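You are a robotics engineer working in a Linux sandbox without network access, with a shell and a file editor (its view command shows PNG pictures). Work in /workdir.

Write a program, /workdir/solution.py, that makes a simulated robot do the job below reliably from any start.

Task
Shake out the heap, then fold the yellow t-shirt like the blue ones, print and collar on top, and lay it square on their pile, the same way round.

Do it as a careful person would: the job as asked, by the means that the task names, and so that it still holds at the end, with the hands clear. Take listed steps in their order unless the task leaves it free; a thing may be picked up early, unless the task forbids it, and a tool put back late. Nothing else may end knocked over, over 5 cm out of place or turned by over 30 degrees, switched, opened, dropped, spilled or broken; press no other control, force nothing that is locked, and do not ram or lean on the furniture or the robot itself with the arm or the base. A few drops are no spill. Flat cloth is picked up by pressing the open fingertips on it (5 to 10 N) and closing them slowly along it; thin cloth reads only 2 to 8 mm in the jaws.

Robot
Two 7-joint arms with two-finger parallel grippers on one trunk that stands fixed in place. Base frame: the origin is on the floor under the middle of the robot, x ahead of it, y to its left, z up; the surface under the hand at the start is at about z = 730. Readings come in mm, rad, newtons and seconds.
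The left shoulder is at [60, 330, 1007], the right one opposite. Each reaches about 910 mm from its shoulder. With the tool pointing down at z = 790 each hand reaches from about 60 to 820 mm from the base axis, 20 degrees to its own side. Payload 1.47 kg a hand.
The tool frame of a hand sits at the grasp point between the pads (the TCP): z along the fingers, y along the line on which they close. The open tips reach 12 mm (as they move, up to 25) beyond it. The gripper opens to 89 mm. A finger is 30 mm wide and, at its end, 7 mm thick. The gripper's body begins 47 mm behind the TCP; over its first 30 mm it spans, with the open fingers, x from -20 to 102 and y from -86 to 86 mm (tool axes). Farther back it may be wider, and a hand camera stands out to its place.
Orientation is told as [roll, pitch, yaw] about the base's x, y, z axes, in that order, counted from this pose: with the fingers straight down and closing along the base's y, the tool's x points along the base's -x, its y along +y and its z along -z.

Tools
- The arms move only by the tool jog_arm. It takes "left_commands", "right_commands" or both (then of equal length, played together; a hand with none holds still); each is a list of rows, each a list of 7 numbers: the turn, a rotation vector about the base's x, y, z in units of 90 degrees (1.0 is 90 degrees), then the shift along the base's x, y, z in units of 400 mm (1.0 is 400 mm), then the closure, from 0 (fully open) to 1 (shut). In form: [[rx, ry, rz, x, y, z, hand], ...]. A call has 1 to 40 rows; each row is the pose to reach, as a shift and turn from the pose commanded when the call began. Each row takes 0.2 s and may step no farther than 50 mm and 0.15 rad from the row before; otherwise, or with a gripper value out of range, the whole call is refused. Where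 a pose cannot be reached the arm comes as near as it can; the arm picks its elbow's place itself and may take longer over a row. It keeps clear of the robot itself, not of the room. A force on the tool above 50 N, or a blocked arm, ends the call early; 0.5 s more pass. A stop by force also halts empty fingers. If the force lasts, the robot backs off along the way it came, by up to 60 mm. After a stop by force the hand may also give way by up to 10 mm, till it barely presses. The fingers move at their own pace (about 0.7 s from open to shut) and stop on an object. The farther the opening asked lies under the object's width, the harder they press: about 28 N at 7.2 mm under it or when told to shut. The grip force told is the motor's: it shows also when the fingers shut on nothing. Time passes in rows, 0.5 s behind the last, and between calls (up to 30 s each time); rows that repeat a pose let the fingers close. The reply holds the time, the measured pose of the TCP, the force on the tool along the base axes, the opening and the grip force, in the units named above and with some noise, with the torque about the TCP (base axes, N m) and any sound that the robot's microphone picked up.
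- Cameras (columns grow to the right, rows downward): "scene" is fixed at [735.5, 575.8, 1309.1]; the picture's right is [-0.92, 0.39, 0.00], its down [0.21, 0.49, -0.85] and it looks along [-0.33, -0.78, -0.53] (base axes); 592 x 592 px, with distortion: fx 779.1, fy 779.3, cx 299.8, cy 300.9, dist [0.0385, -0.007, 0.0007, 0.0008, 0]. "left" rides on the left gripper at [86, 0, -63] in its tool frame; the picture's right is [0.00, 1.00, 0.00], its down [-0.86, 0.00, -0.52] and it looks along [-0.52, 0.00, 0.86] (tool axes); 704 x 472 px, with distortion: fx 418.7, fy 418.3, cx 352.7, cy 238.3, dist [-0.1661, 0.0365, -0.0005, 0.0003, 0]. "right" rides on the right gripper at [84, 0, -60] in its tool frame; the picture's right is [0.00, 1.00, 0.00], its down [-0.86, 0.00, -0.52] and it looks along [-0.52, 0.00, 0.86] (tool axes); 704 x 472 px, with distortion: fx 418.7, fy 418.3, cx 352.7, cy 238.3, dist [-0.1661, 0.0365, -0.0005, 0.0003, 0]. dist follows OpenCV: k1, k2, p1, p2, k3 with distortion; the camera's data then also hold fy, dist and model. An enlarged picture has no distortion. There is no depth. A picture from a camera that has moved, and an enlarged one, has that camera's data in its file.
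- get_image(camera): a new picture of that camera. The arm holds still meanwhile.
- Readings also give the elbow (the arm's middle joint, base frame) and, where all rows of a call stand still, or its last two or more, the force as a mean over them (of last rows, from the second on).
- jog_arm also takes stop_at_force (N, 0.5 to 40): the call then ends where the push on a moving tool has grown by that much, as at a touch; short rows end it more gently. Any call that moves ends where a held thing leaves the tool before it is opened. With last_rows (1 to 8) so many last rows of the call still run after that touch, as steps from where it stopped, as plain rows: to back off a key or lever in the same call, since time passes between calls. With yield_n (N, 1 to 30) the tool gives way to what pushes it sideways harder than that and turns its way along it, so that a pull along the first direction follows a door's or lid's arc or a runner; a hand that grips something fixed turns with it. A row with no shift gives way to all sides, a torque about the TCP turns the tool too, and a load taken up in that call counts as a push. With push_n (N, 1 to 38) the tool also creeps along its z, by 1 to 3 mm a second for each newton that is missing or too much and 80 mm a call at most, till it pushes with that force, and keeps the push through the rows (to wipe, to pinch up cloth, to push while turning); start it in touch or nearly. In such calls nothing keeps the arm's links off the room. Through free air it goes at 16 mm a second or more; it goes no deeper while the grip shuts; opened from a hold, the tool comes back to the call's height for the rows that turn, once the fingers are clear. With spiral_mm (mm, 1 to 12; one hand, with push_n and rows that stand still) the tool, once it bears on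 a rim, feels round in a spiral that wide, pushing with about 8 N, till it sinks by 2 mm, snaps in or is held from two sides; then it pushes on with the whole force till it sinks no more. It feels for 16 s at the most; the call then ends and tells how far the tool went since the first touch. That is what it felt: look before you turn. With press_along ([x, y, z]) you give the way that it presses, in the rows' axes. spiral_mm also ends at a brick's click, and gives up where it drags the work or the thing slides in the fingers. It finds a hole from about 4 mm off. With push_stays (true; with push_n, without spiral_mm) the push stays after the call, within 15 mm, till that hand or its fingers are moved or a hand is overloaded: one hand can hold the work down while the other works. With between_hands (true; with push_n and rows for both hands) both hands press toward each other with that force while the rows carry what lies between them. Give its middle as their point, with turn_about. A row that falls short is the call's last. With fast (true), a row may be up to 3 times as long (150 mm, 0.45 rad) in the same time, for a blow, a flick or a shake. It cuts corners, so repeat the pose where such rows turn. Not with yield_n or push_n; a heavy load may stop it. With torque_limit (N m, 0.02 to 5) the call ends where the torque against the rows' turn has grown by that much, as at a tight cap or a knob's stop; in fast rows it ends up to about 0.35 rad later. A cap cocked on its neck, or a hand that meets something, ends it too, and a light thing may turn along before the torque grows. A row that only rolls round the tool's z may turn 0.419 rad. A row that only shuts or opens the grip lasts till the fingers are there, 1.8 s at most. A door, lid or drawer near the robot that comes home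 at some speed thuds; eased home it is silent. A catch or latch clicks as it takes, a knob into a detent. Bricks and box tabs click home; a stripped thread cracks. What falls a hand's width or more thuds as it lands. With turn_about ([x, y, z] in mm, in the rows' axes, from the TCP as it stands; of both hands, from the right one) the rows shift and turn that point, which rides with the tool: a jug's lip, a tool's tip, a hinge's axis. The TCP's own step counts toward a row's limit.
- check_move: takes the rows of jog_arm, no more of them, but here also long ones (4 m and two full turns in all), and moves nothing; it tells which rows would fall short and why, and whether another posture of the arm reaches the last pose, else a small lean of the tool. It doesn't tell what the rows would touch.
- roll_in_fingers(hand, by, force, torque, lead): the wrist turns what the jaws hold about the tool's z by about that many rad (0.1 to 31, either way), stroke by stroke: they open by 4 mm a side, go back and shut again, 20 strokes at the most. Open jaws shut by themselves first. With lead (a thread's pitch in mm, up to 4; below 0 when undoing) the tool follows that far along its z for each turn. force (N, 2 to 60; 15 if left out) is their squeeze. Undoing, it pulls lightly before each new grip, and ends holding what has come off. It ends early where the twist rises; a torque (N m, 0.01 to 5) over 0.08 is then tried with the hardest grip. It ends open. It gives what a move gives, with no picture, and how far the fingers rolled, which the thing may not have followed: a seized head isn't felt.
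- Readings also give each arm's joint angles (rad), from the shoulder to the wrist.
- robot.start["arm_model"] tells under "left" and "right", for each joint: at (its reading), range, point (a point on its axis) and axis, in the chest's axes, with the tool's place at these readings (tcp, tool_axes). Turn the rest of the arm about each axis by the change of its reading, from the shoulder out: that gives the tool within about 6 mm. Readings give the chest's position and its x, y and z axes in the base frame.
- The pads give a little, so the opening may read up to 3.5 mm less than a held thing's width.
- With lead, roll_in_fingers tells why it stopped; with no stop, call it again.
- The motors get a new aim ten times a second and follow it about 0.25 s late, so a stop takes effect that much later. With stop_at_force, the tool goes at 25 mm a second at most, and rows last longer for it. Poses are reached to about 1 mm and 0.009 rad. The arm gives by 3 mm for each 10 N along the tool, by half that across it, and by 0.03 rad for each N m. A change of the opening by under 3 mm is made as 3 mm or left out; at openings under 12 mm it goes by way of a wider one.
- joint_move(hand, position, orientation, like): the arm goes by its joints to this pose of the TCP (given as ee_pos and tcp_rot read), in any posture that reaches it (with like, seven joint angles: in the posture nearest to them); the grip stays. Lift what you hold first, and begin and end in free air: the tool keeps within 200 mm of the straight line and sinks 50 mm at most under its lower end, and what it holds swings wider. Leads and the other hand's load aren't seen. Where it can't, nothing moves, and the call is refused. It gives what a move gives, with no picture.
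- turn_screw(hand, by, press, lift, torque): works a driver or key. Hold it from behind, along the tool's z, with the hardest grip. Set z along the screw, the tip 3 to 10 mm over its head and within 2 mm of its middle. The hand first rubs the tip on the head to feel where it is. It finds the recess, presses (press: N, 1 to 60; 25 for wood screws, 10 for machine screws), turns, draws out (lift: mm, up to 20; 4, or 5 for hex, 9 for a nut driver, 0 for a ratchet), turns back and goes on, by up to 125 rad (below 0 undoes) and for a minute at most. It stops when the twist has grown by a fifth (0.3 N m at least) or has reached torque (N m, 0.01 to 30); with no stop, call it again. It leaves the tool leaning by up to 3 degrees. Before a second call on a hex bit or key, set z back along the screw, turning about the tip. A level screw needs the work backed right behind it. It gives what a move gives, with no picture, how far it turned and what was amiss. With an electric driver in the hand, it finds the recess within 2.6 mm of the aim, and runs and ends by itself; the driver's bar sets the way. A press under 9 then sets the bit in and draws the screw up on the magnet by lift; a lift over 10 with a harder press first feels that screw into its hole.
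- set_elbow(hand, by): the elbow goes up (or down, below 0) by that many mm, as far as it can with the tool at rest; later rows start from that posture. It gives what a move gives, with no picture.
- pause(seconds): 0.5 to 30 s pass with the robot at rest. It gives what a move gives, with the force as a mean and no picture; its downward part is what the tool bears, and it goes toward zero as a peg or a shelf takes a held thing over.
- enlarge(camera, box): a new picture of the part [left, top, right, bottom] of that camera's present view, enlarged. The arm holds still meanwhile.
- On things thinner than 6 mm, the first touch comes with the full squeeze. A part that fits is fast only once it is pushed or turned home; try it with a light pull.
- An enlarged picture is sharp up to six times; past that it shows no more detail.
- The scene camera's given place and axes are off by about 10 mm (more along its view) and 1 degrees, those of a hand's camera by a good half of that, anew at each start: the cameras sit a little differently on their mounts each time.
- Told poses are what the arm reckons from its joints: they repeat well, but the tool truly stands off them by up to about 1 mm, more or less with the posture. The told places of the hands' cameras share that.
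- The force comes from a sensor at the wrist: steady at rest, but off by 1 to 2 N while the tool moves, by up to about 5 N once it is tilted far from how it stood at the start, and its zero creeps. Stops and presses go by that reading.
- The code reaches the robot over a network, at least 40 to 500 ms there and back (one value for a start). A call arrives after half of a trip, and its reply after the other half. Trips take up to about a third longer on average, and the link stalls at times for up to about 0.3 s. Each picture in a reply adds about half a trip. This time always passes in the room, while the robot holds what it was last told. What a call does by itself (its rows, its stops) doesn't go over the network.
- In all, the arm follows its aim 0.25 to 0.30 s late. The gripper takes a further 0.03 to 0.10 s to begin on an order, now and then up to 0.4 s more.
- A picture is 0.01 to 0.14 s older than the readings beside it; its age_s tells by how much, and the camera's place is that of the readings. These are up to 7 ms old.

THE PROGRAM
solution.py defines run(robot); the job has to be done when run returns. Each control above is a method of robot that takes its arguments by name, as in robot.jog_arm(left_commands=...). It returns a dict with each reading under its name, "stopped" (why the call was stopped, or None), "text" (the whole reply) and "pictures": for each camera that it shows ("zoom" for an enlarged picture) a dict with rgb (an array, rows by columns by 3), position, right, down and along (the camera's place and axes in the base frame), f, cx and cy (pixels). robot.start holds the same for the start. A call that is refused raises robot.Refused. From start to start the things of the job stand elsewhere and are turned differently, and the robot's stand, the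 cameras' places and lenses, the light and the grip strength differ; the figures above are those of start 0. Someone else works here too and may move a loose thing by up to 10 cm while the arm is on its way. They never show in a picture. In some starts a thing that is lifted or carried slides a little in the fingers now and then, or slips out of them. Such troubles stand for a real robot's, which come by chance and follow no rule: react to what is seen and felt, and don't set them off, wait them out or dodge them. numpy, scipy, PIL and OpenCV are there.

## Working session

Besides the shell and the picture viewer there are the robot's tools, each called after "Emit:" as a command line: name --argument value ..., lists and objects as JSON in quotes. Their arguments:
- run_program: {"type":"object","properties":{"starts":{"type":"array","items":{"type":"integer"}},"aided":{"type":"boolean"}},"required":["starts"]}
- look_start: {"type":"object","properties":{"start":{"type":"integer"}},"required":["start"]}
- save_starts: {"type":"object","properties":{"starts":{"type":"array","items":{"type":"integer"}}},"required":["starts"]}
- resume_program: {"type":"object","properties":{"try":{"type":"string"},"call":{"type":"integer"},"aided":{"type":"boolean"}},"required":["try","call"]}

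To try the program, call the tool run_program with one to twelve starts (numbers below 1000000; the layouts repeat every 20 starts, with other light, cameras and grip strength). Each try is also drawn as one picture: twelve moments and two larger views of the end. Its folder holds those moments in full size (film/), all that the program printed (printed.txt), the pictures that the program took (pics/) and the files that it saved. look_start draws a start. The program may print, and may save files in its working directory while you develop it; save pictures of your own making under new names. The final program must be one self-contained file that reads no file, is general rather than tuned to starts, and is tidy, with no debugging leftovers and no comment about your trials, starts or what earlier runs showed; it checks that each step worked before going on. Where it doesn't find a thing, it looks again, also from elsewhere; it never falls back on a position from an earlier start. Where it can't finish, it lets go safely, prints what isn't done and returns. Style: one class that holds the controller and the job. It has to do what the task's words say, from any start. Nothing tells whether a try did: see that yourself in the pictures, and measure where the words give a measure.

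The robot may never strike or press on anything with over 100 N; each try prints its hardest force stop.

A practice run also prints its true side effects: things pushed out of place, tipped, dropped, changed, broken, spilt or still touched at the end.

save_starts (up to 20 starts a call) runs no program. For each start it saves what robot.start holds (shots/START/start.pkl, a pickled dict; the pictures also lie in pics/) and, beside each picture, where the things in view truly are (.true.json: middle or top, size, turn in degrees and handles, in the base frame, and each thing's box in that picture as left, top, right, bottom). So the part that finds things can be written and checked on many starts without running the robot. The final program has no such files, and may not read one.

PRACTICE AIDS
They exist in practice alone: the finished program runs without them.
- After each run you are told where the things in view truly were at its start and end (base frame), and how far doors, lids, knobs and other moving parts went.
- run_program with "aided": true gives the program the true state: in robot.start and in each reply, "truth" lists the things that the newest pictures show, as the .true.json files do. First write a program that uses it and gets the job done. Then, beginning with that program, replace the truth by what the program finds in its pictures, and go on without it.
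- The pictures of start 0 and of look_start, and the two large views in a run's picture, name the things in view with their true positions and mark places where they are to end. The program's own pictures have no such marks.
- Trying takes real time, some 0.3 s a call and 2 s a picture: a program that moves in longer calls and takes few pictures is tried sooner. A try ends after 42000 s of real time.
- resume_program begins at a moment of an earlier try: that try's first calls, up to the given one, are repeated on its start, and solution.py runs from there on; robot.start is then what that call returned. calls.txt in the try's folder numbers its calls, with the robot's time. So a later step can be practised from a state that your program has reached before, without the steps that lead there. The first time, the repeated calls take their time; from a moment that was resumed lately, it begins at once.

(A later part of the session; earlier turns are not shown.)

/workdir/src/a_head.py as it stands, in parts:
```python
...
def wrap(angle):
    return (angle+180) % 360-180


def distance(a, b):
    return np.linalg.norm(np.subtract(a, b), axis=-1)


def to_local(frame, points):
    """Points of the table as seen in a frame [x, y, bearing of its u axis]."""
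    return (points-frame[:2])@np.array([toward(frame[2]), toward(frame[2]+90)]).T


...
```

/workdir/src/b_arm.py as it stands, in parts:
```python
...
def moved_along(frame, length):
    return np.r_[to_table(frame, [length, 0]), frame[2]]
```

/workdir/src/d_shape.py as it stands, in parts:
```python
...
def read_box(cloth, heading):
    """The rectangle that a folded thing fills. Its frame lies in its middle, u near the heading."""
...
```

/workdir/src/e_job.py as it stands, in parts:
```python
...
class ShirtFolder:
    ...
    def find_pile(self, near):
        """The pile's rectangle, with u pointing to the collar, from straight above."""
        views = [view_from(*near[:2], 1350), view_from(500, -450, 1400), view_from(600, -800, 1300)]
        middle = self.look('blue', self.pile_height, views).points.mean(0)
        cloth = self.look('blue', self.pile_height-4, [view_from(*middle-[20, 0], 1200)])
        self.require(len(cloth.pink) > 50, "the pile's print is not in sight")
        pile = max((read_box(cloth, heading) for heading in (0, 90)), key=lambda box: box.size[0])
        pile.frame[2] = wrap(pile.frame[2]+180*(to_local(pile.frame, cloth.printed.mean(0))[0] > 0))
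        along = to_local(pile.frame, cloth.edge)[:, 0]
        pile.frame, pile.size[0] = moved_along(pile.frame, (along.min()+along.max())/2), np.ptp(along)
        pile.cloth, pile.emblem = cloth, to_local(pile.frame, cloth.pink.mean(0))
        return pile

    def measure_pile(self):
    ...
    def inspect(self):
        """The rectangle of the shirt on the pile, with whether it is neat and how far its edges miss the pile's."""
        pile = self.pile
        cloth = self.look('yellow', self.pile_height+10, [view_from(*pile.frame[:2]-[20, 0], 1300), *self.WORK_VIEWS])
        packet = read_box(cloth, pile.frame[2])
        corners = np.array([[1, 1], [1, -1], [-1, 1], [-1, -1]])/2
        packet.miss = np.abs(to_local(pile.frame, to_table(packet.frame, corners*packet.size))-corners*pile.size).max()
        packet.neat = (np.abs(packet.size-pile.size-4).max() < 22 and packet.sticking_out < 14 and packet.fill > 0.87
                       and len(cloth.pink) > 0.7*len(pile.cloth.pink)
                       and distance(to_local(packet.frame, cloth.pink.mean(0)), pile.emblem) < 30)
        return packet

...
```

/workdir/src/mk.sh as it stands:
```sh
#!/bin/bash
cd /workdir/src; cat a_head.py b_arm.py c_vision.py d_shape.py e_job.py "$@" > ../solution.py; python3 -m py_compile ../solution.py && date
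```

```bash
cd /workdir/src; cat c_vision.py d_shape.py; for f in x_trial.py x_dry.py y_dbg.py y_keys.py z_run.py; do echo "#### $f"; cat $f | cut -c1-220; done
```

```text
# ---------------------------------------------------------------- cameras

def camera_axes(picture):
    return np.array([picture['right'], picture['down'], picture['along']], float)


def remount(picture, error):
    """The picture with its camera shifted and turned by a mounting error (camera axes)."""
    axes = camera_axes(picture)
    right, down, along = Rotation.from_rotvec(error[3:]).as_matrix().T@axes
    return {**picture, 'position': picture['position']+error[:3]@axes, 'right': right, 'down': down, 'along': along}


def project(picture, points):
    local = (np.asarray(points, float)-picture['position'])@camera_axes(picture).T
    depth = np.maximum(local[..., 2], 1e-3)
    x, y = local[..., 0]/depth, local[..., 1]/depth
    k1, k2, p1, p2, k3 = picture.get('dist', [0]*5)
    r2 = np.minimum(x*x+y*y, 4)
    gain = 1+r2*(k1+r2*(k2+r2*k3))
    column = picture['f']*(x*gain+2*p1*x*y+p2*(r2+2*x*x))+picture['cx']
    row = picture.get('fy', picture['f'])*(y*gain+p1*(r2+2*y*y)+2*p2*x*y)+picture['cy']
    return np.where((r2 < 4)[..., None], np.stack([column, row], -1), -1e4)


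def on_plane(picture, rays, height):
    """Where rays, given in the camera's axes, meet a level plane."""
    ways = rays@camera_axes(picture)
    return picture['position'][:2]+ways[:, :2]*(height-picture['position'][2])/ways[:, 2:]


def map_to_table(cells):
    """From [row, column] of the overhead map to [x, y]."""
    return MAP_CORNER-np.asarray(cells, float)*PIXEL


def at_height(points, height):
    return np.concatenate([points, np.full(np.shape(points)[:-1]+(1,), height)], -1)


def overhead(picture, height):
    """The picture redrawn as a map of a level plane."""
    grid = map_to_table(np.moveaxis(np.indices(np.array(MAP_SHAPE)//8+1)*8, 0, -1))
    coarse = project(picture, at_height(grid, height)).astype(np.float32)
    rows, columns = np.indices(MAP_SHAPE, np.float32)/8
    source = cv2.remap(coarse, columns, rows, cv2.INTER_LINEAR)
    return cv2.remap(picture['rgb'], source, None, cv2.INTER_CUBIC)


def sample(image, points):
    """The values of an overhead map at points of the table."""
    cells = np.moveaxis((MAP_CORNER-points)/PIXEL, -1, 0)
    return ndimage.map_coordinates(image, cells, order=1, mode='nearest')


def matching_rays(pictures, table):
    """For each pair of pictures, the rays to the spots that both show."""
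    sift = cv2.SIFT_create(contrastThreshold=0.015, edgeThreshold=8)
    found = []
    for picture in pictures:
        top = overhead(picture, table+30)
        lit = (cv2.blur(top.max(2), (5, 5)) > 45).astype(np.uint8)
        lit[map_to_table(np.arange(MAP_SHAPE[0])[:, None])[:, 0] < 300] = 0
        spots, looks = sift.detectAndCompute(cv2.cvtColor(top, cv2.COLOR_RGB2GRAY), lit)
        places = map_to_table(np.reshape([spot.pt[::-1] for spot in spots], (-1, 2)))
        found.append((places, (at_height(places, table+30)-picture['position'])@camera_axes(picture).T, looks))
    pairs = []
    for i, j in combinations(range(len(pictures)), 2):
        (places_i, rays_i, looks_i), (places_j, rays_j, looks_j) = found[i], found[j]
        if min(len(places_i), len(places_j)) < 4:
            continue
        near = (distance(places_i[:, None], places_j[None]) < 70).astype(np.uint8)
        hits = np.array([(m[0].queryIdx, m[0].trainIdx)
                         for m in cv2.BFMatcher().knnMatch(looks_i, looks_j, 2, mask=near)
                         if len(m) == 2 and m[0].distance < min(0.65*m[1].distance, 220)])
        if len(hits) > 3:
            pairs.append((i, j, rays_i[hits[:, 0]], rays_j[hits[:, 1]]))
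    return pairs


def mounting_error(pictures, table):
    """How a hand's camera sits off its told place, from overlapping pictures of the table."""
    pairs = matching_rays(pictures, table)
    if not pairs:
        return np.zeros(6)
    spread = np.array([5, 5, 0, .01, .01, .01])     # the shift along the view follows from the table's height

    def misses(guess):
        cameras = [remount(picture, guess*spread) for picture in pictures]
        gaps = [0.7*guess]
        for i, j, rays_i, rays_j in pairs:
            across = np.cross(rays_i@camera_axes(cameras[i]), rays_j@camera_axes(cameras[j]))
            gaps.append(across@(cameras[i]['position']-cameras[j]['position'])/np.linalg.norm(across, axis=1))
        return np.concatenate(gaps)

    guess = np.zeros(6)
    for scale in (6, 2, 0.8):
        guess = least_squares(misses, guess, bounds=(-4, 4), loss='cauchy', f_scale=scale).x
    error = guess*spread
    cameras = [remount(picture, error) for picture in pictures]
    rises = []
    for i, j, rays_i, rays_j in pairs:
        rise, miss = crossing_height(cameras[i], rays_i, cameras[j], rays_j, table)
        rises += list(rise[(miss < 2) & (np.abs(rise) < 22)])
    if len(rises) > 20:
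        error[2] += np.median(rises)
    return error


def crossing_height(first, first_rays, second, second_rays, level):
    """How far above a level the rays of two cameras cross, and by how much they miss each other."""
    gap, raised = (on_plane(first, first_rays, z)-on_plane(second, second_rays, z) for z in (level, level+1))
    slope = raised-gap
    rise = -(gap*slope).sum(1)/(slope*slope).sum(1)
    return rise, np.linalg.norm(gap+rise[:, None]*slope, axis=1)


# ---------------------------------------------------------------- finding cloth

def disc(radius):
    size = 2*round(radius/PIXEL)+1
    return cv2.getStructuringElement(cv2.MORPH_ELLIPSE, (size, size))


def table_colour(top):
    return np.median(top[::4, ::4][top[::4, ::4].max(2) > 80], axis=0)


def colour_masks(image, wood):
    """The yellow, blue, pink and teal parts of a picture, judged against the table's colour."""
    smooth = cv2.GaussianBlur(image.astype(np.float32), (0, 0), 0.8)+1
    red, green, blue = np.moveaxis(smooth/(wood/wood.max()).astype(np.float32), -1, 0)
    lit = smooth.max(2) > 30
    paleness = blue/np.minimum(red, green)
    sure = lit & (paleness < 0.6) & (green > 0.75*red)
    limit = (1+np.median(paleness[sure]))/2 if sure.any() else 0
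    return SimpleNamespace(
        yellow=lit & (paleness < limit) & (green > 0.7*red),
        blue=lit & (blue > 1.7*red) & (blue > 1.6*green),
        pink=lit & (green < 0.72*red) & (blue > 1.25*green),
        teal=lit & (green > 1.35*red) & (blue < 1.6*green))


def find_cloth(top, wood, colour):
    """The largest patch of cloth of that colour in an overhead map, or None."""
    masks = colour_masks(top, wood)
    cloth = cv2.morphologyEx(getattr(masks, colour).astype(np.uint8), cv2.MORPH_OPEN, disc(1.5))
    printed = (masks.pink | masks.teal) & (cv2.dilate(cloth, np.ones((31, 31), np.uint8)) > 0)
    cloth = cv2.morphologyEx(cloth | printed, cv2.MORPH_CLOSE, disc(3))
    outlines = cv2.findContours(cloth, cv2.RETR_EXTERNAL, cv2.CHAIN_APPROX_NONE)[0]
    outline = max(outlines, key=cv2.contourArea, default=None)
    if outline is None or cv2.contourArea(outline)*PIXEL**2 < 8000:
        return None
    mask = cv2.drawContours(np.zeros_like(cloth), [outline], 0, 1, cv2.FILLED)
    edge = even_loop(map_to_table(outline[:, 0, ::-1]))
    along = np.roll(edge, -4, 0)-np.roll(edge, 4, 0)
    inward = np.c_[-along[:, 1], along[:, 0]]/np.maximum(np.linalg.norm(along, axis=1), 1e-6)[:, None]
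    shade = np.log(top[..., :2].sum(2, dtype=np.float32)+10)
    return SimpleNamespace(
        top=top, mask=mask, edge=edge, inward=inward, area=mask.sum()*PIXEL**2,
        points=map_to_table(np.argwhere(mask[::2, ::2])*2),
        pink=map_to_table(np.argwhere(masks.pink & (mask > 0))),
        printed=map_to_table(np.argwhere(printed & (mask > 0))),
        lines=cv2.GaussianBlur(shade, (0, 0), 3.5/PIXEL)-cv2.GaussianBlur(shade, (0, 0), 1.2/PIXEL))


def even_loop(points):
    """A closed outline, smoothed, running anticlockwise in steps of 2 mm."""
    if cv2.contourArea(points.astype(np.float32), True) < 0:
        points = points[::-1]
    points = ndimage.gaussian_filter1d(points, 1.5, axis=0, mode='wrap')
    points = np.r_[points, points[:1]]
    run = np.r_[0, np.cumsum(distance(points[1:], points[:-1]))]
    steps = np.arange(0, run[-1], 2)
    return np.stack([np.interp(steps, run, column) for column in points.T], -1)


def find_corners(cloth):
    """The outline's corners: their place, their way out and how much of a circle round them is cloth."""
    kernel = disc(30).astype(np.float32)
    fill = sample(cv2.filter2D(cloth.mask.astype(np.float32), -1, kernel/kernel.sum()), cloth.edge)
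    corners = []
    for i in np.flatnonzero((fill == ndimage.minimum_filter1d(fill, 25, mode='wrap')) & (fill < 0.41)):
        tip = cloth.edge[i]
        out = tip-cloth.points[distance(cloth.points, tip) < 45].mean(0)
        corners.append(SimpleNamespace(index=i, tip=tip, out=bearing(out), fill=fill[i]))
    return corners


def find_stitching(cloth):
    """For each point of the outline, whether a hem's line of stitches runs just inside it."""
    depths = np.arange(9, 19)
    darkness = sample(cloth.lines, cloth.edge[:, None]+cloth.inward[:, None]*depths[:, None])
    return ndimage.uniform_filter1d(darkness, 9, axis=0, mode='wrap').max(1) > 0.028


def find_hem(cloth, corners):
    """The numbers of the two corners between which the whole hem is seen to run, or None."""
    stitched = find_stitching(cloth)
    hem, best = None, 0.65
    for i, j in permutations(range(len(corners)), 2):
        first, last = corners[i], corners[j]
        part = (first.index+np.arange((last.index-first.index) % len(cloth.edge))) % len(cloth.edge)
        length = distance(first.tip, last.tip)
        bow = np.abs(to_local(np.r_[first.tip, bearing(last.tip-first.tip)], cloth.edge[part])[:, 1]).max()
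        if 250 < length < 345 and bow < 6+0.07*length and stitched[part[5:-5]].mean() > best:
            hem, best = {i, j}, stitched[part[5:-5]].mean()
    return hem


def fit_shirt(cloth):
    """The frame in which the pattern of a flat shirt best fits the outline."""
    margin = np.array([200, 400])
    drawing = cv2.polylines(np.ones((850, 800), np.uint8), [np.int32(SHIRT+margin)[:, ::-1].copy()], True, 0)
    gaps = cv2.distanceTransform(drawing, cv2.DIST_L2, 5)
    edge = cloth.edge[::3]

    def misses(frame):
        return ndimage.map_coordinates(gaps, (to_local(frame, edge)+margin).T, order=1, mode='nearest')

    guesses = [np.r_[cloth.points.mean(0)-205*toward(angle), angle] for angle in range(0, 360, 10)]
    fits = []
    for frame in sorted(guesses, key=lambda frame: np.minimum(misses(frame), 40).mean())[:4]:
        for scale in (15, 4):
            fit = least_squares(misses, frame, loss='cauchy', f_scale=scale, x_scale=[1, 1, .2], max_nfev=25)
            frame = fit.x
        fits.append(fit)
    return min(fits, key=lambda fit: fit.cost).x


def extents(points, axis, stations):
    """How far the points reach, both ways, along one axis at given stations of the other."""
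    reach = [points[np.abs(points[:, 1-axis]-station) < 3, axis] for station in stations]
    return np.array([(part.min(), part.max()) if len(part) else (np.inf, -np.inf) for part in reach]).T


def hold_at(cloth, tip, inset=16):
    """Where to pinch a tip of the outline, and the way in which the tip points."""
    out = bearing(tip-cloth.points[distance(cloth.points, tip) < 45].mean(0))
    return tip-inset*toward(out), out


def read_shirt(cloth):
    """The frame of a shirt that lies flat, or None. Its sleeves' ends may be turned in."""
    if cloth.area < 105000:
        return None
    frame = fit_shirt(cloth)
    local = to_local(frame, cloth.edge)
    across = np.array([-125, -90, -48, 0, 48, 90, 125])
    tops, _ = extents(local, 0, across)
    shoulders = np.abs(tops-np.interp(np.abs(across), *np.array(HALF_SHIRT[:6]).T[::-1]))
    _, hem = extents(local, 0, np.arange(-120, 121, 30))
    low, high = extents(local, 1, np.arange(220, 371, 30))
    sleeves = np.abs(extents(local, 1, [130]))
    flat = (shoulders.max() < 22 and hem.min() > 378 and np.ptp(hem) < 38 and sleeves.min() > 170
            and (high-low).min() > 280 and np.abs(np.r_[low, high]).max() < HALF_WIDTH+22)
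    return frame if flat else None


def read_box(cloth, heading):
    """The rectangle that a folded thing fills. Its frame lies in its middle, u near the heading."""
    angle = cv2.minAreaRect(cloth.edge.astype(np.float32))[2]
    frame = np.r_[cloth.points.mean(0), heading+(angle-heading+45) % 90-45]
    for _ in range(2):
        local = to_local(frame, cloth.edge)
        stations = [np.linspace(*np.percentile(to_local(frame, cloth.points)[:, axis], [12, 88]), 12) for axis in (0, 1)]
        sides, ends = extents(local, 1, stations[0]), extents(local, 0, stations[1])
        limits = np.array([np.median(ends, axis=1), np.median(sides, axis=1)])
        slope = np.median([(side[6:]-side[:6])/(stations[0][6]-stations[0][0]) for side in sides])
        frame = np.r_[to_table(frame, limits.mean(1)), frame[2]+np.degrees(np.arctan(slope))]
    size = np.ptp(limits, axis=1)
    return SimpleNamespace(frame=frame, size=size, fill=cloth.area/size.prod(),
                           sticking_out=(np.abs(to_local(frame, cloth.edge))-size/2).max())


def spreading_holds(cloth, last_held, by_hem):
    """Pairs of tips by which to spread the cloth, the most promising first, as (tip, tip, whole hem).

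    Best is the hem. Next best is the tip that hung lowest the last time: it is a true corner of the shirt.
    By_hem tells that the places last held were the hem's corners.
    """
    corners = find_corners(cloth)
    if len(corners) < 2:
        return []
    tips = np.array([corner.tip for corner in corners])
    merit = 0.6*distance(tips, cloth.points.mean(0))+[600*(0.4-max(corner.fill, 0.29)) for corner in corners]
    hem = find_hem(cloth, corners)
    held = np.zeros(len(tips), bool)
    if len(last_held) == 2:
        gaps = distance(tips[:, None], last_held)
        held = gaps.min(1) < 60
        depth = np.abs(to_local(np.r_[last_held[0], bearing(last_held[1]-last_held[0])], tips)[:, 1])
        merit[(depth+0.5*merit*~held).argmax()] += 150
        if by_hem and cloth.area > 100000 and gaps.min(0).max() < 60:
            hem = set(gaps.argmin(0))
    ranked = []
    for i, j in combinations(range(len(tips)), 2):
        score = merit[i]+merit[j]+min(distance(tips[i], tips[j]), 260)+1000*({i, j} == hem)-200*(held[i] and held[j])
        ranked.append((score, tips[i], tips[j], {i, j} == hem))
    return [entry[1:] for entry in sorted(ranked, key=lambda entry: -entry[0])]
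#### x_trial.py

VARIANTS = {  # start: style, grip, release, side allowance, half allowance
    3: ('F', (40, 10, 110), (10, 14, 0), 46, 50), 23: ('C', (44, 14, 110), (10, 14, 25), 46, 50),
    9: ('F', (40, 10, 110), (10, 12, 25), 46, 50), 29: ('C', (56, 20, 110), (14, 14, 25), 46, 50),
    2: ('F', (40, 10, 130), (10, 14, 0), 42, 46), 22: ('C', (44, 14, 130), (10, 14, 0), 42, 46),
    17: ('F', (56, 18, 110), (16, 14, 25), 46, 50), 37: ('F', (32, 6, 130), (8, 12, 0), 50, 54),
    0: ('F', (40, 10, 130), (10, 12, 25), 46, 50), 1: ('C', (56, 20, 130), (14, 14, 0), 46, 54),
    5: ('F', (56, 18, 130), (16, 14, 0), 50, 50), 8: ('F', (40, 10, 110), (10, 20, 0), 42, 50)}
class Trial(ShirtFolder):
    snapping = False
    def snap(self, point):
        x, y = project(self.robot.start['pictures']['scene'], np.array(point, float))
        x, y = np.clip([x, y], 130, 591-130)
        self.robot.enlarge(camera='scene', box=[int(x-130), int(y-130), int(x+130), int(y+130)])
    def carry(self, paths, step=45):
        try: super().carry(paths, step)
        finally:
            if self.snapping: self.snap(np.mean([self.pose(h)[:3] for h in paths], 0)*[1, 1, .4]+[0, 0, .6*790])
    def open_further(self, cloth, shirt, hem_again):
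        if time.time()-self.robot.t0 > CAP: raise TimeoutError
        return super().open_further(cloth, shirt, hem_again)
    def hang_up(self, poses, middle, opening):
        log('SPREAD', opening == 32, poses['left'].round().tolist(), poses['right'].round().tolist())
        return super().hang_up(poses, middle, opening)
    def fold_in_half(self, cloth, heading, length):
        log('STRIP', read_box(cloth, heading)); self.snapping = True
        cloth = super().fold_in_half(cloth, heading, length)
        log('PACKET', read_box(cloth, heading)); return cloth
    def fetch_pile(self, home, packet):
        pile = super().fetch_pile(home, packet); log('PILE', home.frame, pile.frame, pile.size, self.pile_height); return pile
    def judge(self, frame):
        cloth = super().judge(frame); log('PLACED', read_box(cloth, frame[2]), frame); self.snap([*frame[:2], 790])
    def lay_on_pile(self, cloth, packet, pile):
        if self.style == 'F': return super().lay_on_pile(cloth, packet, pile)
        opening, inset, span = self.GRIP
        edge, _ = extents(to_local(packet.frame, cloth.edge), 0, np.array([span, -span])/2)
        headings = {hand: 90*side for hand, side in SIDE.items()}
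        grip = moved_along(packet.frame, edge.mean()+inset)
        self.pinch(abreast(headings, grip, self.TABLE+3, span, 0, 12), opening)
        def over_pile(along, height, lean):
            return abreast(headings, moved_along(pile.frame, along), self.pile_height+height, span, lean, 12)
        length = pile.size[0]
        clear = abreast(headings, moved_along(grip, 130), self.pile_height+length+25, span, 0, 12)
        self.carry(in_turn(abreast(headings, moved_along(grip, 60), self.TABLE+140, span, 0, 12), clear), 40)
        self.carry(in_turn(*3*[over_pile(-length/2, length+25, 0)]), 40)
        back, height, sweep = self.RELEASE
        end = over_pile(length/2-back, height, 0)
        self.carry(in_turn(over_pile(-length/2+5, length-30, 0), end, end), 30)
        if sweep:
            swept = over_pile(length/2-back+sweep, height+4, 0)
            self.move({hand: [opened(end[hand], 30), swept[hand]] for hand in SIDE}, 20)
            end = swept
        self.let_go(end, 30)
CAP = 4300
def run(robot):
    import traceback
    k = start_number(robot)
    spy = Spy(robot); job = spy.job = Trial(spy)
    job.style, job.GRIP, job.RELEASE, job.SIDE_ALLOWANCE, job.HALF_ALLOWANCE = VARIANTS[k]
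    log('VARIANT', k, VARIANTS[k])
    try: job.work()
    except Exception as e:
        log(traceback.format_exc()); print('FAILED', repr(e))
        job.put_down(); job.look_at_work()
#### x_dry.py

WOOD = np.array([170., 150, 110])
def synth(poly):
    top = np.full(MAP_SHAPE+(3,), WOOD, np.uint8)
    cv2.fillPoly(top, [np.int32(((MAP_CORNER-poly)/PIXEL)[:, ::-1].round())], (190, 150, 40))
    return find_cloth(top, WOOD, 'yellow')
def stages(frame, w=90, h=80):
    one = np.array([(8,0),(0,48),(30,w),(437,h)]+[(u,-v) for u,v in HALF_SHIRT[:0:-1]], float)
    strip = np.array([(8,0),(0,48),(30,w),(437,h),(437,-h),(30,-w),(0,-48)], float)
    pack = np.array([(8,0),(0,48),(20,w),(224,w),(224,-w),(20,-w),(0,-48)], float)
    return [synth(to_table(frame, p)) for p in (SHIRT, one, strip, pack)]
class Dry(ShirtFolder):
    TABLE = 730.+RAISE
    def holds(self, hand): return True
    def look_at_work(self, thickness=5):
        self.retire(self.WORK_VIEWS[0]); return self.seq.pop(0)
    def low(self, name, *a):
        self.TABLE = 730.
        try: return getattr(ShirtFolder, name)(self, *a)
        finally: self.TABLE = 730.+RAISE
    def judge(self, frame): self.retire(view_from(*frame[:2], 1250))
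    def slide_board(self, *a):
        t = self.TABLE; self.TABLE = 730.; super().slide_board(*a); self.TABLE = t
    def fetch_pile(self, home, packet):
        p = super().fetch_pile(home, SimpleNamespace(frame=packet.frame+[0, -150, 0], size=packet.size)); log('fetched', p.frame, p.size); return p
    def lay_on_pile(self, cloth, packet, pile):
        self.pile_height += RAISE
        super().lay_on_pile(cloth, packet, SimpleNamespace(frame=pile.frame+[0, 150, 0], size=pile.size))
        self.pile_height -= RAISE
FRAMES = [(298,-100,0),(270,-140,-10),(270,-140,10),(270,-75,-10),(270,-75,10),(330,-140,-10),(330,-140,10),(330,-75,-10),(330,-75,10),(300,-125,5),(280,-100,-5),(310,-100,4)]
def run(robot):
    k = layout(robot)
    spy = Spy(robot); job = spy.job = Dry(spy)
    job.pile_height = 780.
    job.low('get_ready'); pile = job.measure_pile(); log('pile', pile.frame, pile.size, job.pile_height)
    frame = np.array(FRAMES[k % 12], float); frame[1] -= 220*np.sin(np.radians(frame[2]))
    job.seq = stages(frame)
    try:
        job.fold_and_stack(job.seq.pop(0), SimpleNamespace(frame=frame), pile)
    except RuntimeError as e: print('FAILED', e)
#### y_dbg.py

import time, pickle, sys
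np.set_printoptions(precision=1, suppress=True, linewidth=200)
CENTRES = {(521,-155):0,(538,-153):1,(515,-162):2,(516,-151):3,(523,-148):4,(509,-159):5,(528,-148):6,(515,-151):7,(516,-171):8,(515,-178):9,(542,-161):10,(533,-172):12,(533,-150):13,(532,-181):14,(518,-173):15,(531,-174
def log(*a):
    with open('log.txt', 'a') as f: print(*a, file=f)
def layout(robot):
    t = [t for t in robot.start.get('truth') or [] if 'yellow' in t['name']]
    return CENTRES[min(CENTRES, key=lambda c: np.hypot(c[0]-t[0]['centre'][0], c[1]-t[0]['centre'][1]))] if t else 0
class Spy:
    def __init__(s, robot):
        s.r = robot; s.start = robot.start; s.Refused = robot.Refused; s.t0 = time.time(); s.n = 0; s.calls = 0; s.job = None
    def __getattr__(s, name):
        def call(**kw):
            f = sys._getframe(1); names = []
            while f: names.append(f.f_code.co_name); f = f.f_back
            names = [n for n in names if n not in ('send', 'move', 'attempt', 'carry', 'picture', 'look', 'call', 'snap') and not n.startswith('<')]
            r = getattr(s.r, name)(**kw); s.calls += 1
            if name in ('get_image', 'enlarge'):
                c = 'zoom' if name == 'enlarge' else kw['camera']
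                tag = names[1] if names[0] == 'look_at_work' else names[0]
                pickle.dump({**r['pictures'][c], 'truth': r.get('truth'), 'mount': s.job.mount, 'wood': s.job.wood, 'held': s.job.last_held}, open(f'p_{s.n:03d}_{c}_{tag}.pkl', 'wb'))
                if c != 'right': log(f'   pic {s.n} {c} {tag} call {s.calls}', *[f"open {t.get('lies_open')}" for t in r.get('truth') or [] if 'yellow' in t['name']])
                s.n += 1
            else:
                extra = [l for l in r['text'].split('\n') if not l.startswith(('time_s', 'left_', 'right_', 'chest', 'left joints', 'right joints'))]
                hs = [h for h in SIDE if h+'_commands' in kw or kw.get('hand') == h]
                n = len(kw.get(hs[0]+'_commands', [])) if hs else 0
                log(f"[{r['time_s']:.1f} real {time.time()-s.t0:.0f}] jog {names[0]} n={n}", *[f"{h[0].upper()} {np.array(r[h+'_ee_pos'])} w{r[h+'_gripper_width']} F{r[h+'_force']} q{np.round(r[h+'_joint angles'],1)}" fo
            return r
        return call
#### y_keys.py

KEYS = {3: [791.0, 418.7, 418.7, 880.4, 358.5, 1440.2, 412.8, -209.2, 1043.9, 119.6, 111.3, 86.9, 153.5, 140.5, 102.0], 23: [734.1, 418.7, 418.7, 602.5, -529.7, 1433.0, 424.3, -185.3, 1051.5, 146.4, 147.2, 127.3, 155.6, 
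def start_number(robot):
    s = robot.start; p = s['pictures']
    key = [p['scene']['f'], p['right']['f'], p['left']['f'], *p['scene']['position'], *s['right_ee_pos'], *(p[c]['rgb'].mean((0, 1))[i] for c in ('scene', 'right') for i in range(3))]
    return min(KEYS, key=lambda k: distance(KEYS[k], key))
#### z_run.py


def run(robot):
    ShirtFolder(robot).run()
```

```bash
cd /workdir/dev; ls; cat mock.py dry4.py r.py t9.py t10.py t11.py lg.py; ls /workdir /workdir/runs 2>/dev/null | head -50
```

```text
b_arm_013.py
c1.py
c2.py
c3.py
c4.py
c5.py
cloth.py
dry.py
dry2.py
dry3.py
dry4.py
e1.py
e2.py
e3.py
e4.py
e_job_007.py
e_job_013.py
f1.py
f2.py
f3.py
h1.py
h2.py
h3.py
h4.py
h5.py
h6.py
h7.py
h8.py
h9.py
keys.py
kin.py
lg.py
lib.py
mk.sh
mock.py
p1.py
pv.py
r.py
reach.py
show.py
st.py
t1.py
t10.py
t11.py
t12.py
t13.py
t2.py
t3.py
t4.py
t5.py
t6.py
t7.py
t8.py
t9.py
u1.py
u2.py
u3.py
vis.py
import sys; sys.path.insert(0,'/workdir/dev')
import numpy as np, pickle, glob, os
from scipy.spatial.transform import Rotation as Rot
from kin import Arm, R0
class Refused(Exception): pass
def segdist(a,b,c,d):
    t=np.linspace(0,1,12)[:,None]
    return np.linalg.norm((a+t*(b-a))[:,None]-(c+t*(d-c))[None],axis=2).min()
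class Mock:
    Refused=Refused
    def __init__(s,start,pics,truth=None):
        s.start=pickle.load(open(f'/workdir/shots/{start}/start.pkl','rb'))
        s.A={h:Arm(s.start['arm_model'][h]) for h in ('left','right')}
        s.q={h:s.A[h].at.copy() for h in s.A}; s.g={h:0. for h in s.A}
        s.cmd={h:s.A[h].fk(s.q[h]) for h in s.A}
        s.t=0; s.pics=pics; s.n=0; s.truth=truth; s.calls=0; s.last=None
    def say(s,t):
        s.said=getattr(s,'said',[])
        if s.calls not in s.said and len(s.said)<8: s.said.append(s.calls); print(t[:120])
    def reply(s,text='',stopped=None,**kw):
        s.calls+=1; s.t+=0.3
        r={'time_s':s.t,'text':text,'stopped':stopped,'pictures':{},'truth':s.truth}
        for h in s.A:
            p,R=s.A[h].fk(s.q[h])
            r.update({h+'_ee_pos':p.tolist(),h+'_tcp_rot':Rot.from_matrix(R@R0).as_euler('xyz').tolist(),h+'_force':[0,0,0],h+'_gripper_width':max(5,89*(1-s.g[h])),h+'_finger_force':28*(s.g[h]>.99),h+'_joint angles':s.q[h].tolist()})
        r.update(kw); return r
    def solve(s,h,p,R):
        A=s.A[h]; q=s.q[h].copy()
        for it in range(25):
            a,B,pts,axs=A.fk(q,True)
            e=np.r_[p-a,300*Rot.from_matrix(R@B.T).as_rotvec()]
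            if np.linalg.norm(e)<0.3 and it>0: break
            J=np.vstack([np.cross(axs,a-pts).T,300*axs.T])
            Jp=J.T@np.linalg.inv(J@J.T+25*np.eye(6))
            dq=Jp@e
            if it==0: dq+=(np.eye(7)-Jp@J)@(np.array([0,0,-q[2],0,0,0,0])*0.1)
            q=np.clip(q+dq*min(1,0.3/max(abs(dq).max(),1e-9)),A.rng[:,0],A.rng[:,1]); q[3]=max(q[3],0.45)
        if np.linalg.norm(e)>4: return np.linalg.norm(e)
        s.q[h]=q; return np.linalg.norm(e)
    def links(s,h):
        p,R,pts,_=s.A[h].fk(s.q[h],True)
        return [(pts[0],pts[3],55,'upper'),(pts[3],pts[4],48,'fore'),(pts[4],pts[6],48,'wrist'),(pts[6]-R[:,2]*30,p-R[:,2]*60,45,'hand'),(p-R[:,2]*55+R[:,1]*50,p-R[:,2]*55-R[:,1]*50,22,'knuckles'),(p-R[:,2]*62+R[:,0]*86,p-R[:,2]*120+R[:,0]*30,18,'cam'),(p,p-R[:,2]*50,18,'fingers')]
    def jog_arm(s,left_commands=None,right_commands=None,fast=False,**kw):
        C={h:np.array(c,float) for h,c in (('left',left_commands),('right',right_commands)) if c is not None}
        n=len(next(iter(C.values()))); assert all(len(c)==n for c in C.values()) and 1<=n<=40
        assert not (fast and ('push_n' in kw or 'yield_n' in kw))
        base=dict(s.cmd); text=''
        for i in range(n):
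            for h,c in C.items():
                prev=c[i-1] if i else np.zeros(7)
                d=np.linalg.norm(c[i,3:6]-prev[3:6])*400; a=(Rot.from_rotvec(c[i,:3]*np.pi/2)*Rot.from_rotvec(prev[:3]*np.pi/2).inv()).magnitude()
                if d>50*(3 if fast else 1) or a>.15*(3 if fast else 1) or not 0<=c[i,6]<=1: raise Refused(f'row {i} {h} {d} {a} {c[i,6]}')
                p=base[h][0]+c[i,3:6]*400; R=Rot.from_rotvec(c[i,:3]*np.pi/2).as_matrix()@base[h][1]
                q0=s.q[h]; e=s.solve(h,p,R); s.cmd[h]=(p,R); s.g[h]=c[i,6]
                if e>4: s.say(f'MOCK call {s.calls} row {i} {h} short by {e:.0f} at {p.round()} q {s.q[h].round(1)}')
                low=min(min(a[2],b[2])-r for a,b,r,nm in s.links(h) if nm!='fingers')
                if low<733: s.say(f'MOCK call {s.calls} row {i} {h} body low {low:.0f}')
            gap=min((segdist(a,b,c,d)-r-t,n1,n2) for a,b,r,n1 in s.links('left') for c,d,t,n2 in s.links('right'))
            if gap[0]<15: s.say(f'MOCK call {s.calls} row {i} arms near {gap}')
            s.t+=0.2
            if 'stop_at_force' in kw:
                if len(C)==2 and i>=3:
                    s.t+=.5; return s.reply(stopped='force')
        s.t+=.5
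        return s.reply(text)
    def joint_move(s,hand,position,orientation,like=None):
        R=Rot.from_euler('xyz',orientation).as_matrix()@R0
        s.q[hand],e=s.A[hand].ik(np.array(position),R,np.array(like if like is not None else s.q[hand]),w=0.3)
        assert e<3,e
        s.cmd[hand]=s.A[hand].fk(s.q[hand]); s.t+=3.5
        return s.reply()
    def pause(s,seconds): s.t+=seconds; return s.reply()
    def get_image(s,camera):
        if camera!='right': return s.reply(pictures={camera:s.start['pictures'][camera]})
        p=pickle.load(open(s.pics[min(s.n,len(s.pics)-1)],'rb')); s.n+=1; s.last=p
        s.truth=p.get('truth')
        return s.reply(pictures={camera:p})
    def enlarge(s,camera,box):
        assert box[2]>box[0] and box[3]>box[1]
        return s.reply(pictures={'zoom':s.last})
def go(start,pics):
    os.makedirs('/tmp/mock',exist_ok=True); os.chdir('/tmp/mock'); open('log.txt','w')
    ns={}; exec(compile(open('/workdir/solution.py').read(),'solution.py','exec'),ns)
    m=Mock(start,pics); ns['run'](m); print('mock ended',round(m.t,1),'s',m.calls,'calls')
import sys; sys.path.insert(0,'/workdir/dev')
from mock import *
import cv2, json, time, re, traceback
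os.makedirs('/tmp/mock',exist_ok=True); os.chdir('/tmp/mock'); open('log.txt','w')
exec(compile(open('/workdir/solution.py').read(),'solution.py','exec'))
RAISE=0; exec(open('/workdir/src/x_dry.py').read().split('class Dry')[0])
def clothof(f,h=735):
    z=pickle.load(open(f,'rb')); return find_cloth(overhead(remount(z,z['mount']),h),z['wood'],'yellow')
class T(Trial):
    def holds(s,h): return True
    def look_at_work(s,thickness=5): s.retire(s.WORK_VIEWS[0]); return s.seq.pop(0)
    def find_pile(s,near): s.retire(view_from(*near[:2],1200)); return SimpleNamespace(frame=np.array([*near[:2],(list(near)+[-20])[2]]),size=np.array([216.,175]))
    def judge(s,frame): s.retire(view_from(*frame[:2],1250)); s.snap([*frame[:2],790])
    def put_down(s): print('put_down', traceback.format_exc().strip().split('\n')[-1]); super().put_down()
for st in map(int,sys.argv[1:]):
    m=Mock(st,[f'/workdir/runs/005_start0/p_0{i}_v{i}.pkl' for i in range(4)]); m.last=m.start['pictures']['scene']
    m.say=lambda t,m=m,seen=set():(m.calls in seen) or 'knuckles' in t or (seen.add(m.calls),print(t[:130],[f.name for f in traceback.extract_stack() if f.filename=='solution.py'][-9:-4]))
    spy=Spy(m); job=spy.job=T(spy); k=start_number(m); print('==',st,k)
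    job.style, job.GRIP, job.RELEASE, job.SIDE_ALLOWANCE, job.HALF_ALLOWANCE = VARIANTS[k]
    for hand in SIDE: job.unwind(hand)
    fs=sorted(glob.glob(f'/workdir/runs/007_start{st%20}/p_*zoom_lay_flat.pkl'))[:4]
    job.seq=[clothof(f) for f in fs]; n=len(fs)
    for i in range(n):
        c=job.look_at_work()
        try: job.open_further(c,read_shirt(c),False)
        except RuntimeError: job.put_down()
    c=clothof(fs[0]); job.drag_in(c)
    frame=np.array([298,-100,0.]); job.seq=stages(frame)
    job.fold_and_stack(job.seq.pop(0),SimpleNamespace(frame=frame),job.find_pile([480,-800]))
exec(open('/workdir/dev/t1.py').read().split("if __name__")[0]); exec(open('/workdir/src/d_shape.py').read())
import os,re
def files(run,s,pat): return [f for f in sorted(glob.glob(f'/workdir/runs/{run:03d}_start{s}/p_*.pkl')) if re.search(pat,os.path.basename(f))]
def topof(f,h=735):
    z=load(f); return overhead(remount(z,z['mount']),h),z
def clothof(f,h=735,col='yellow'):
    top,z=topof(f,h); c=find_cloth(top,z['wood'],col)
    if c: c.truth=[t for t in z['truth'] or [] if 'yellow' in t['name']]; c.held=z['held']
    return c
def grid(im):
    for x in range(300,801,100):
        for y in range(-1000,201,100): cv2.drawMarker(im,px([x,y]),(0,0,255),cv2.MARKER_CROSS,7,1)
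    return im
def starts(run): return sorted(int(d.split('start')[1]) for d in glob.glob(f'/workdir/runs/{run:03d}_start*'))
exec(open('/workdir/dev/r.py').read())
run=int(sys.argv[1]); ims=[]; N=7
for s in map(int,sys.argv[2:]):
    L=open(f'/workdir/runs/{run:03d}_start{s}/log.txt').read().split('\n')
    row=[]
    for f in files(run,s,'zoom_lay_flat')[:N]:
        n=int(os.path.basename(f)[2:5]); top,z=topof(f); im=top.copy()
        i=[k for k,l in enumerate(L) if l.startswith(f'   pic {n} zoom')][0]; note=''
        for l in L[i+1:]:
            if 'zoom' in l: break
            if l.startswith('SPREAD'):
                note+='H' if l.split()[1]=='True' else 'S'
                for a,col in zip(re.findall(r'\[(.*?)\]',l),((255,0,0),(0,0,255))):
                    p=np.array([float(x) for x in a.split(',')]); cv2.line(im,px(p[:2]+16*toward(p[3]+90)),px(p[:2]-16*toward(p[3]+90)),col,4)
            if 'left the tool' in l: note+='!'
            if 'put_down' in l and 'P' not in note: note+='P'
            if 'out of reach' in l: note+='R'
            if 'other arm' in l: note+='A'
            if 'drag_in' in l and 'D' not in note: note+='D'
        t=[t for t in z['truth'] or [] if 'yellow' in t['name']]
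        if t:
            for k,c in enumerate(t[0]['own_corners']): cv2.circle(im,px(c),7,(0,160,0) if k<2 else (255,0,255),2)
        row.append(crop(im,f'{s} {note}',830,270,130,-500))
    ims+=row+[np.zeros_like(row[0])]*(N-len(row))
sheet(ims,N,'a',0.55)
exec(open('/workdir/dev/r.py').read())
ims=[]; run=int(sys.argv[1])
for s in map(int,sys.argv[2:]):
    fs=files(run,s,'zoom_(lay_flat|fold)'); fs=[f for f in fs if load(f)['position'][1]<300]
    k=[i for i,f in enumerate(fs) if 'fold_side' in f][0]
    row=[crop(grid(topof(f,738)[0]),f'{s}',780,270,150,-360) for f in fs[k-1:k+3]]
    js=[f for f in files(run,s,'zoom_judge') if load(f)['position'][1]<300]
    for f in js[:1]:
        c=load(f)['position']; row.append(crop(grid(topof(f,792)[0]),f'{s}',780,270,c[1]+255,c[1]-255))
    row=[cv2.resize(r,row[0].shape[1::-1]) for r in row]
    ims+=row+[np.zeros_like(row[0])]*(5-len(row))
sheet(ims,5,'a',0.9)
exec(open('/workdir/dev/r.py').read())
ims=[]; run=int(sys.argv[1]); N=7
for s in map(int,sys.argv[2:]):
    fs=[f for f in files(run,s,'zoom_') if load(f)['position'][1]>300]
    row=[cv2.putText(cv2.resize(np.ascontiguousarray(load(f)['rgb']),(400,400),interpolation=cv2.INTER_AREA),f'{s} '+os.path.basename(f)[11:-4],(4,18),0,.6,(255,0,0),2) for f in fs][1:1+N]
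    ims+=row+[np.zeros_like(row[0])]*(N-len(row))
sheet(ims,N,'a',0.7)
import sys,re
def brief(path,pat='.'):
    out=[];t0=r0=0
    for l in open(path):
        m=re.match(r'\[([\d.]+) real (\d+)\] (\w+) (\S*) ?(n=\d+)?',l)
        if not m:
            if not l.startswith(('   truth','pinch')) and re.search(pat,l): out.append(l.strip()[:150])
            continue
        t,r=float(m[1]),int(m[2])
        hs=re.findall(r'([LR]) \[\s*(\S+)\s+(\S+)\s+([\d.]+)\s*\] w([\d.]+) F\[(.*?)\]',l)
        tail=l.split(']')[-1].strip()[:90]
        s=f"{t:.0f} {m[4]} {m[5] or ''} {t-t0:.1f}s/{r-r0} "+' '.join(f"{h[0]}z{float(h[3]):.0f} w{h[4]} F{','.join(str(round(float(x))) for x in h[5].split(','))}" for h in hs)+' '+tail
        if re.search(pat,s): out.append(s)
        t0,r0=t,r
    return out
if __name__=='__main__':
    print('\n'.join(brief(sys.argv[1],sys.argv[2] if len(sys.argv)>2 else '.')))
/workdir:
__pycache__
dev
pics
runs
shots
solution.py
src
start0
v

/workdir/runs:
002_start0
003_start0
003_start1
003_start2
003_start3
004_start0
004_start1
004_start12
004_start15
004_start17
004_start18
004_start2
004_start3
004_start4
004_start6
004_start7
004_start9
005_start0
005_start1
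005_start14
005_start15
005_start17
005_start2
005_start3
005_start4
005_start5
005_start6
005_start8
005_start9
006_start0
006_start1
006_start2
006_start3
006_start4
006_start5
007_start0
007_start1
007_start12
```

```bash
cd /workdir/src; tail -4 y_dbg.py; cat ../dev/f3.py | head -40; python3 - <<'E'
import re
s=open('e_job.py').read()
s=s.replace("""        pile.frame[2] = wrap(pile.frame[2]+180*(to_local(pile.frame, cloth.printed.mean(0))[0] > 0))
        along = to_local(pile.frame, cloth.edge)[:, 0]
        pile.frame, pile.size[0] = moved_along(pile.frame, (along.min()+along.max())/2), np.ptp(along)
        pile.cloth, pile.emblem = cloth, to_local(pile.frame, cloth.pink.mean(0))
        return pile
""","""        return read_folded(cloth, wrap(pile.frame[2]+180*(to_local(pile.frame, cloth.printed.mean(0))[0] > 0)))
""")
s=s.replace("""        packet = read_box(cloth, pile.frame[2])
        corners =""","""        packet = read_folded(cloth, pile.frame[2])
        corners =""")
s=s.replace("""        packet.neat = (np.abs(packet.size-pile.size-4).max() < 22 and packet.sticking_out < 14 and packet.fill > 0.87
                       and len(cloth.pink) > 0.7*len(pile.cloth.pink)
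                       and distance(to_local(packet.frame, cloth.pink.mean(0)), pile.emblem) < 30)
""","""        packet.neat = (np.abs(packet.size-pile.size).max() < 24 and packet.sticking_out < 15 and packet.fill > 0.87
                       and len(cloth.pink) > 0.64*len(pile.cloth.pink) and distance(packet.emblem, pile.emblem) < 30)
""")
open('e_job.py','w').write(s)
s=open('d_shape.py').read()
s=s.replace("""def spreading_holds(""",'''def read_folded(cloth, heading):
    """The rectangle of a folded shirt, with its collar's tips, and the place of the print in it."""
    box = read_box(cloth, heading)
    collar = to_local(box.frame, cloth.edge)[:, 0].max()-box.size[0]/2
    box.frame, box.size[0] = moved_along(box.frame, collar/2), box.size[0]+collar
    box.cloth, box.emblem = cloth, to_local(box.frame, cloth.pink).sum(0)/max(len(cloth.pink), 1)
    return box


def spreading_holds(''')
open('d_shape.py','w').write(s)
E
cat ../dev/t1.py | head -40
```

```text
                n = len(kw.get(hs[0]+'_commands', [])) if hs else 0
                log(f"[{r['time_s']:.1f} real {time.time()-s.t0:.0f}] jog {names[0]} n={n}", *[f"{h[0].upper()} {np.array(r[h+'_ee_pos'])} w{r[h+'_gripper_width']} F{r[h+'_force']} q{np.round(r[h+'_joint angles'],1)}" for h in hs], *extra)
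            return r
        return call
import sys; sys.path.insert(0,'/workdir/dev')
from mock import *
import cv2
for f in 'a_head b_arm c_vision d_shape e_job'.split(): exec(open(f'/workdir/src/{f}.py').read())
from multiprocessing import Pool
def case(a):
    hx,hy,th,side,far,nl=a
    m=Mock(0,[]); m.say=lambda t:None; j=ShirtFolder(m)
    for h in SIDE: j.unwind(h)
    fr=np.r_[np.array([hx,hy])+437*toward(th),th+180]; near='left' if far=='right' else 'right'
    P={}
    for h,u in ((far,75),(near,390)):
        o=level_poses(to_table(fr,[u,-side*88]),730,th); g=reachable(h,o)
        if not g.any(): return a,'no reach'
        P[h]=o[max(g.argmax(),nl//6)]
    gaps=[];errs=[]
    inward=-side*toward(th+90)
    for k,st in enumerate(({h:shifted(p,rise=140) for h,p in P.items()},P,{h:shifted(p,110*inward,130) for h,p in P.items()})):
        j.attempt(in_turn(st),120)
        errs.append(max(distance(j.pose(h)[:3],st[h][:3]) for h in P))
        gaps.append(min((round(segdist(a_,b,c,d)-r-t),n1,n2) for a_,b,r,n1 in m.links('left') for c,d,t,n2 in m.links('right')))
    return a,f"lean {np.hypot(*P[far][4:]):.0f} err {max(errs):.0f} gap {min(gaps)} q4 {max(m.q[h][3] for h in SIDE):.1f}"
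if __name__=='__main__':
    A=[(hx,hy,th,side,'right',nl) for hx,hy,th in ((329,-100,0),(350,-70,-15),(380,-50,-25)) for side in (1,-1) for nl in (0,18)]
    A+=[(329,-30,0,1,'right',0),(329,-30,0,1,'right',18),(329,-30,0,-1,'left',0),(329,-30,0,-1,'left',18)]
    for r in Pool(2).map(case,A): print(*r)
import sys,glob,pickle,time
exec(open('/workdir/src/a_head.py').read()); exec(open('/workdir/src/c_vision.py').read())
np.set_printoptions(precision=1, suppress=True, linewidth=200)
def load(f): return pickle.load(open(f,'rb'))
def sheet(ims,cols,name,scale=1.0):
    h=max(i.shape[0] for i in ims); w=max(i.shape[1] for i in ims)
    ims=[np.pad(i,((0,h-i.shape[0]),(0,w-i.shape[1]),(0,0))) for i in ims]; ims+=[np.zeros_like(ims[0])]*(-len(ims)%cols)
    im=np.vstack([np.hstack(ims[r:r+cols]) for r in range(0,len(ims),cols)])
    if scale!=1: im=cv2.resize(im,None,fx=scale,fy=scale,interpolation=cv2.INTER_AREA)
    cv2.imwrite(f'/workdir/v/{name}.png',im[:,:,::-1])
def px(p): return tuple(int(round(c)) for c in ((MAP_CORNER-np.asarray(p)[:2])/PIXEL)[::-1])
def crop(im,t='',x1=810,x0=270,y1=130,y0=-490):
    (c0,r0),(c1,r1)=px([x1,y1]),px([x0,y0]); im=np.ascontiguousarray(im[r0:r1,c0:c1]); cv2.putText(im,str(t),(5,28),0,1,(255,0,0),2); return im
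def old(s,nm):
    p=load(glob.glob(f'/workdir/runs/005_start{s}/p_*_{nm}.pkl')[0]); z=load(glob.glob(f'/workdir/runs/005_start{s}/z_*_{nm}.pkl')[0])
    wood=table_colour(overhead(remount(p,p['mount']),735))
    return find_cloth(overhead(remount(z,z['mount']),735),wood,'yellow')
def draw(c):
    im=c.top.copy(); cs=find_corners(c); st=find_stitching(c)
    for p,s in zip(c.edge,st): cv2.circle(im,px(p),2 if s else 0,(255,0,0) if s else (0,0,0),-1)
    for k in cs: cv2.circle(im,px(k.tip),7,(0,0,255),2)
    for L,a,b in find_hems(c,cs,st): cv2.line(im,px(a.tip),px(b.tip),(0,255,0),2); cv2.putText(im,f'{L:.0f}',px((a.tip+b.tip)/2),0,.8,(0,90,0),2)
    return im
if __name__=='__main__':
    ims=[]
    for s in (0,1,2,3,4,5,6,8,9,14,15,17):
        for nm in ('a3','a4','a5'):
            if (s in (6,9,14,8) and nm=='a5') or (s,nm)==(8,'a4'): continue
            t=time.process_time(); c=old(s,nm); ims.append(crop(draw(c),f'{s} {nm} {c.area/1480:.0f}'))
    print(time.process_time()-t)
    sheet(ims,7,'a',0.55)
```

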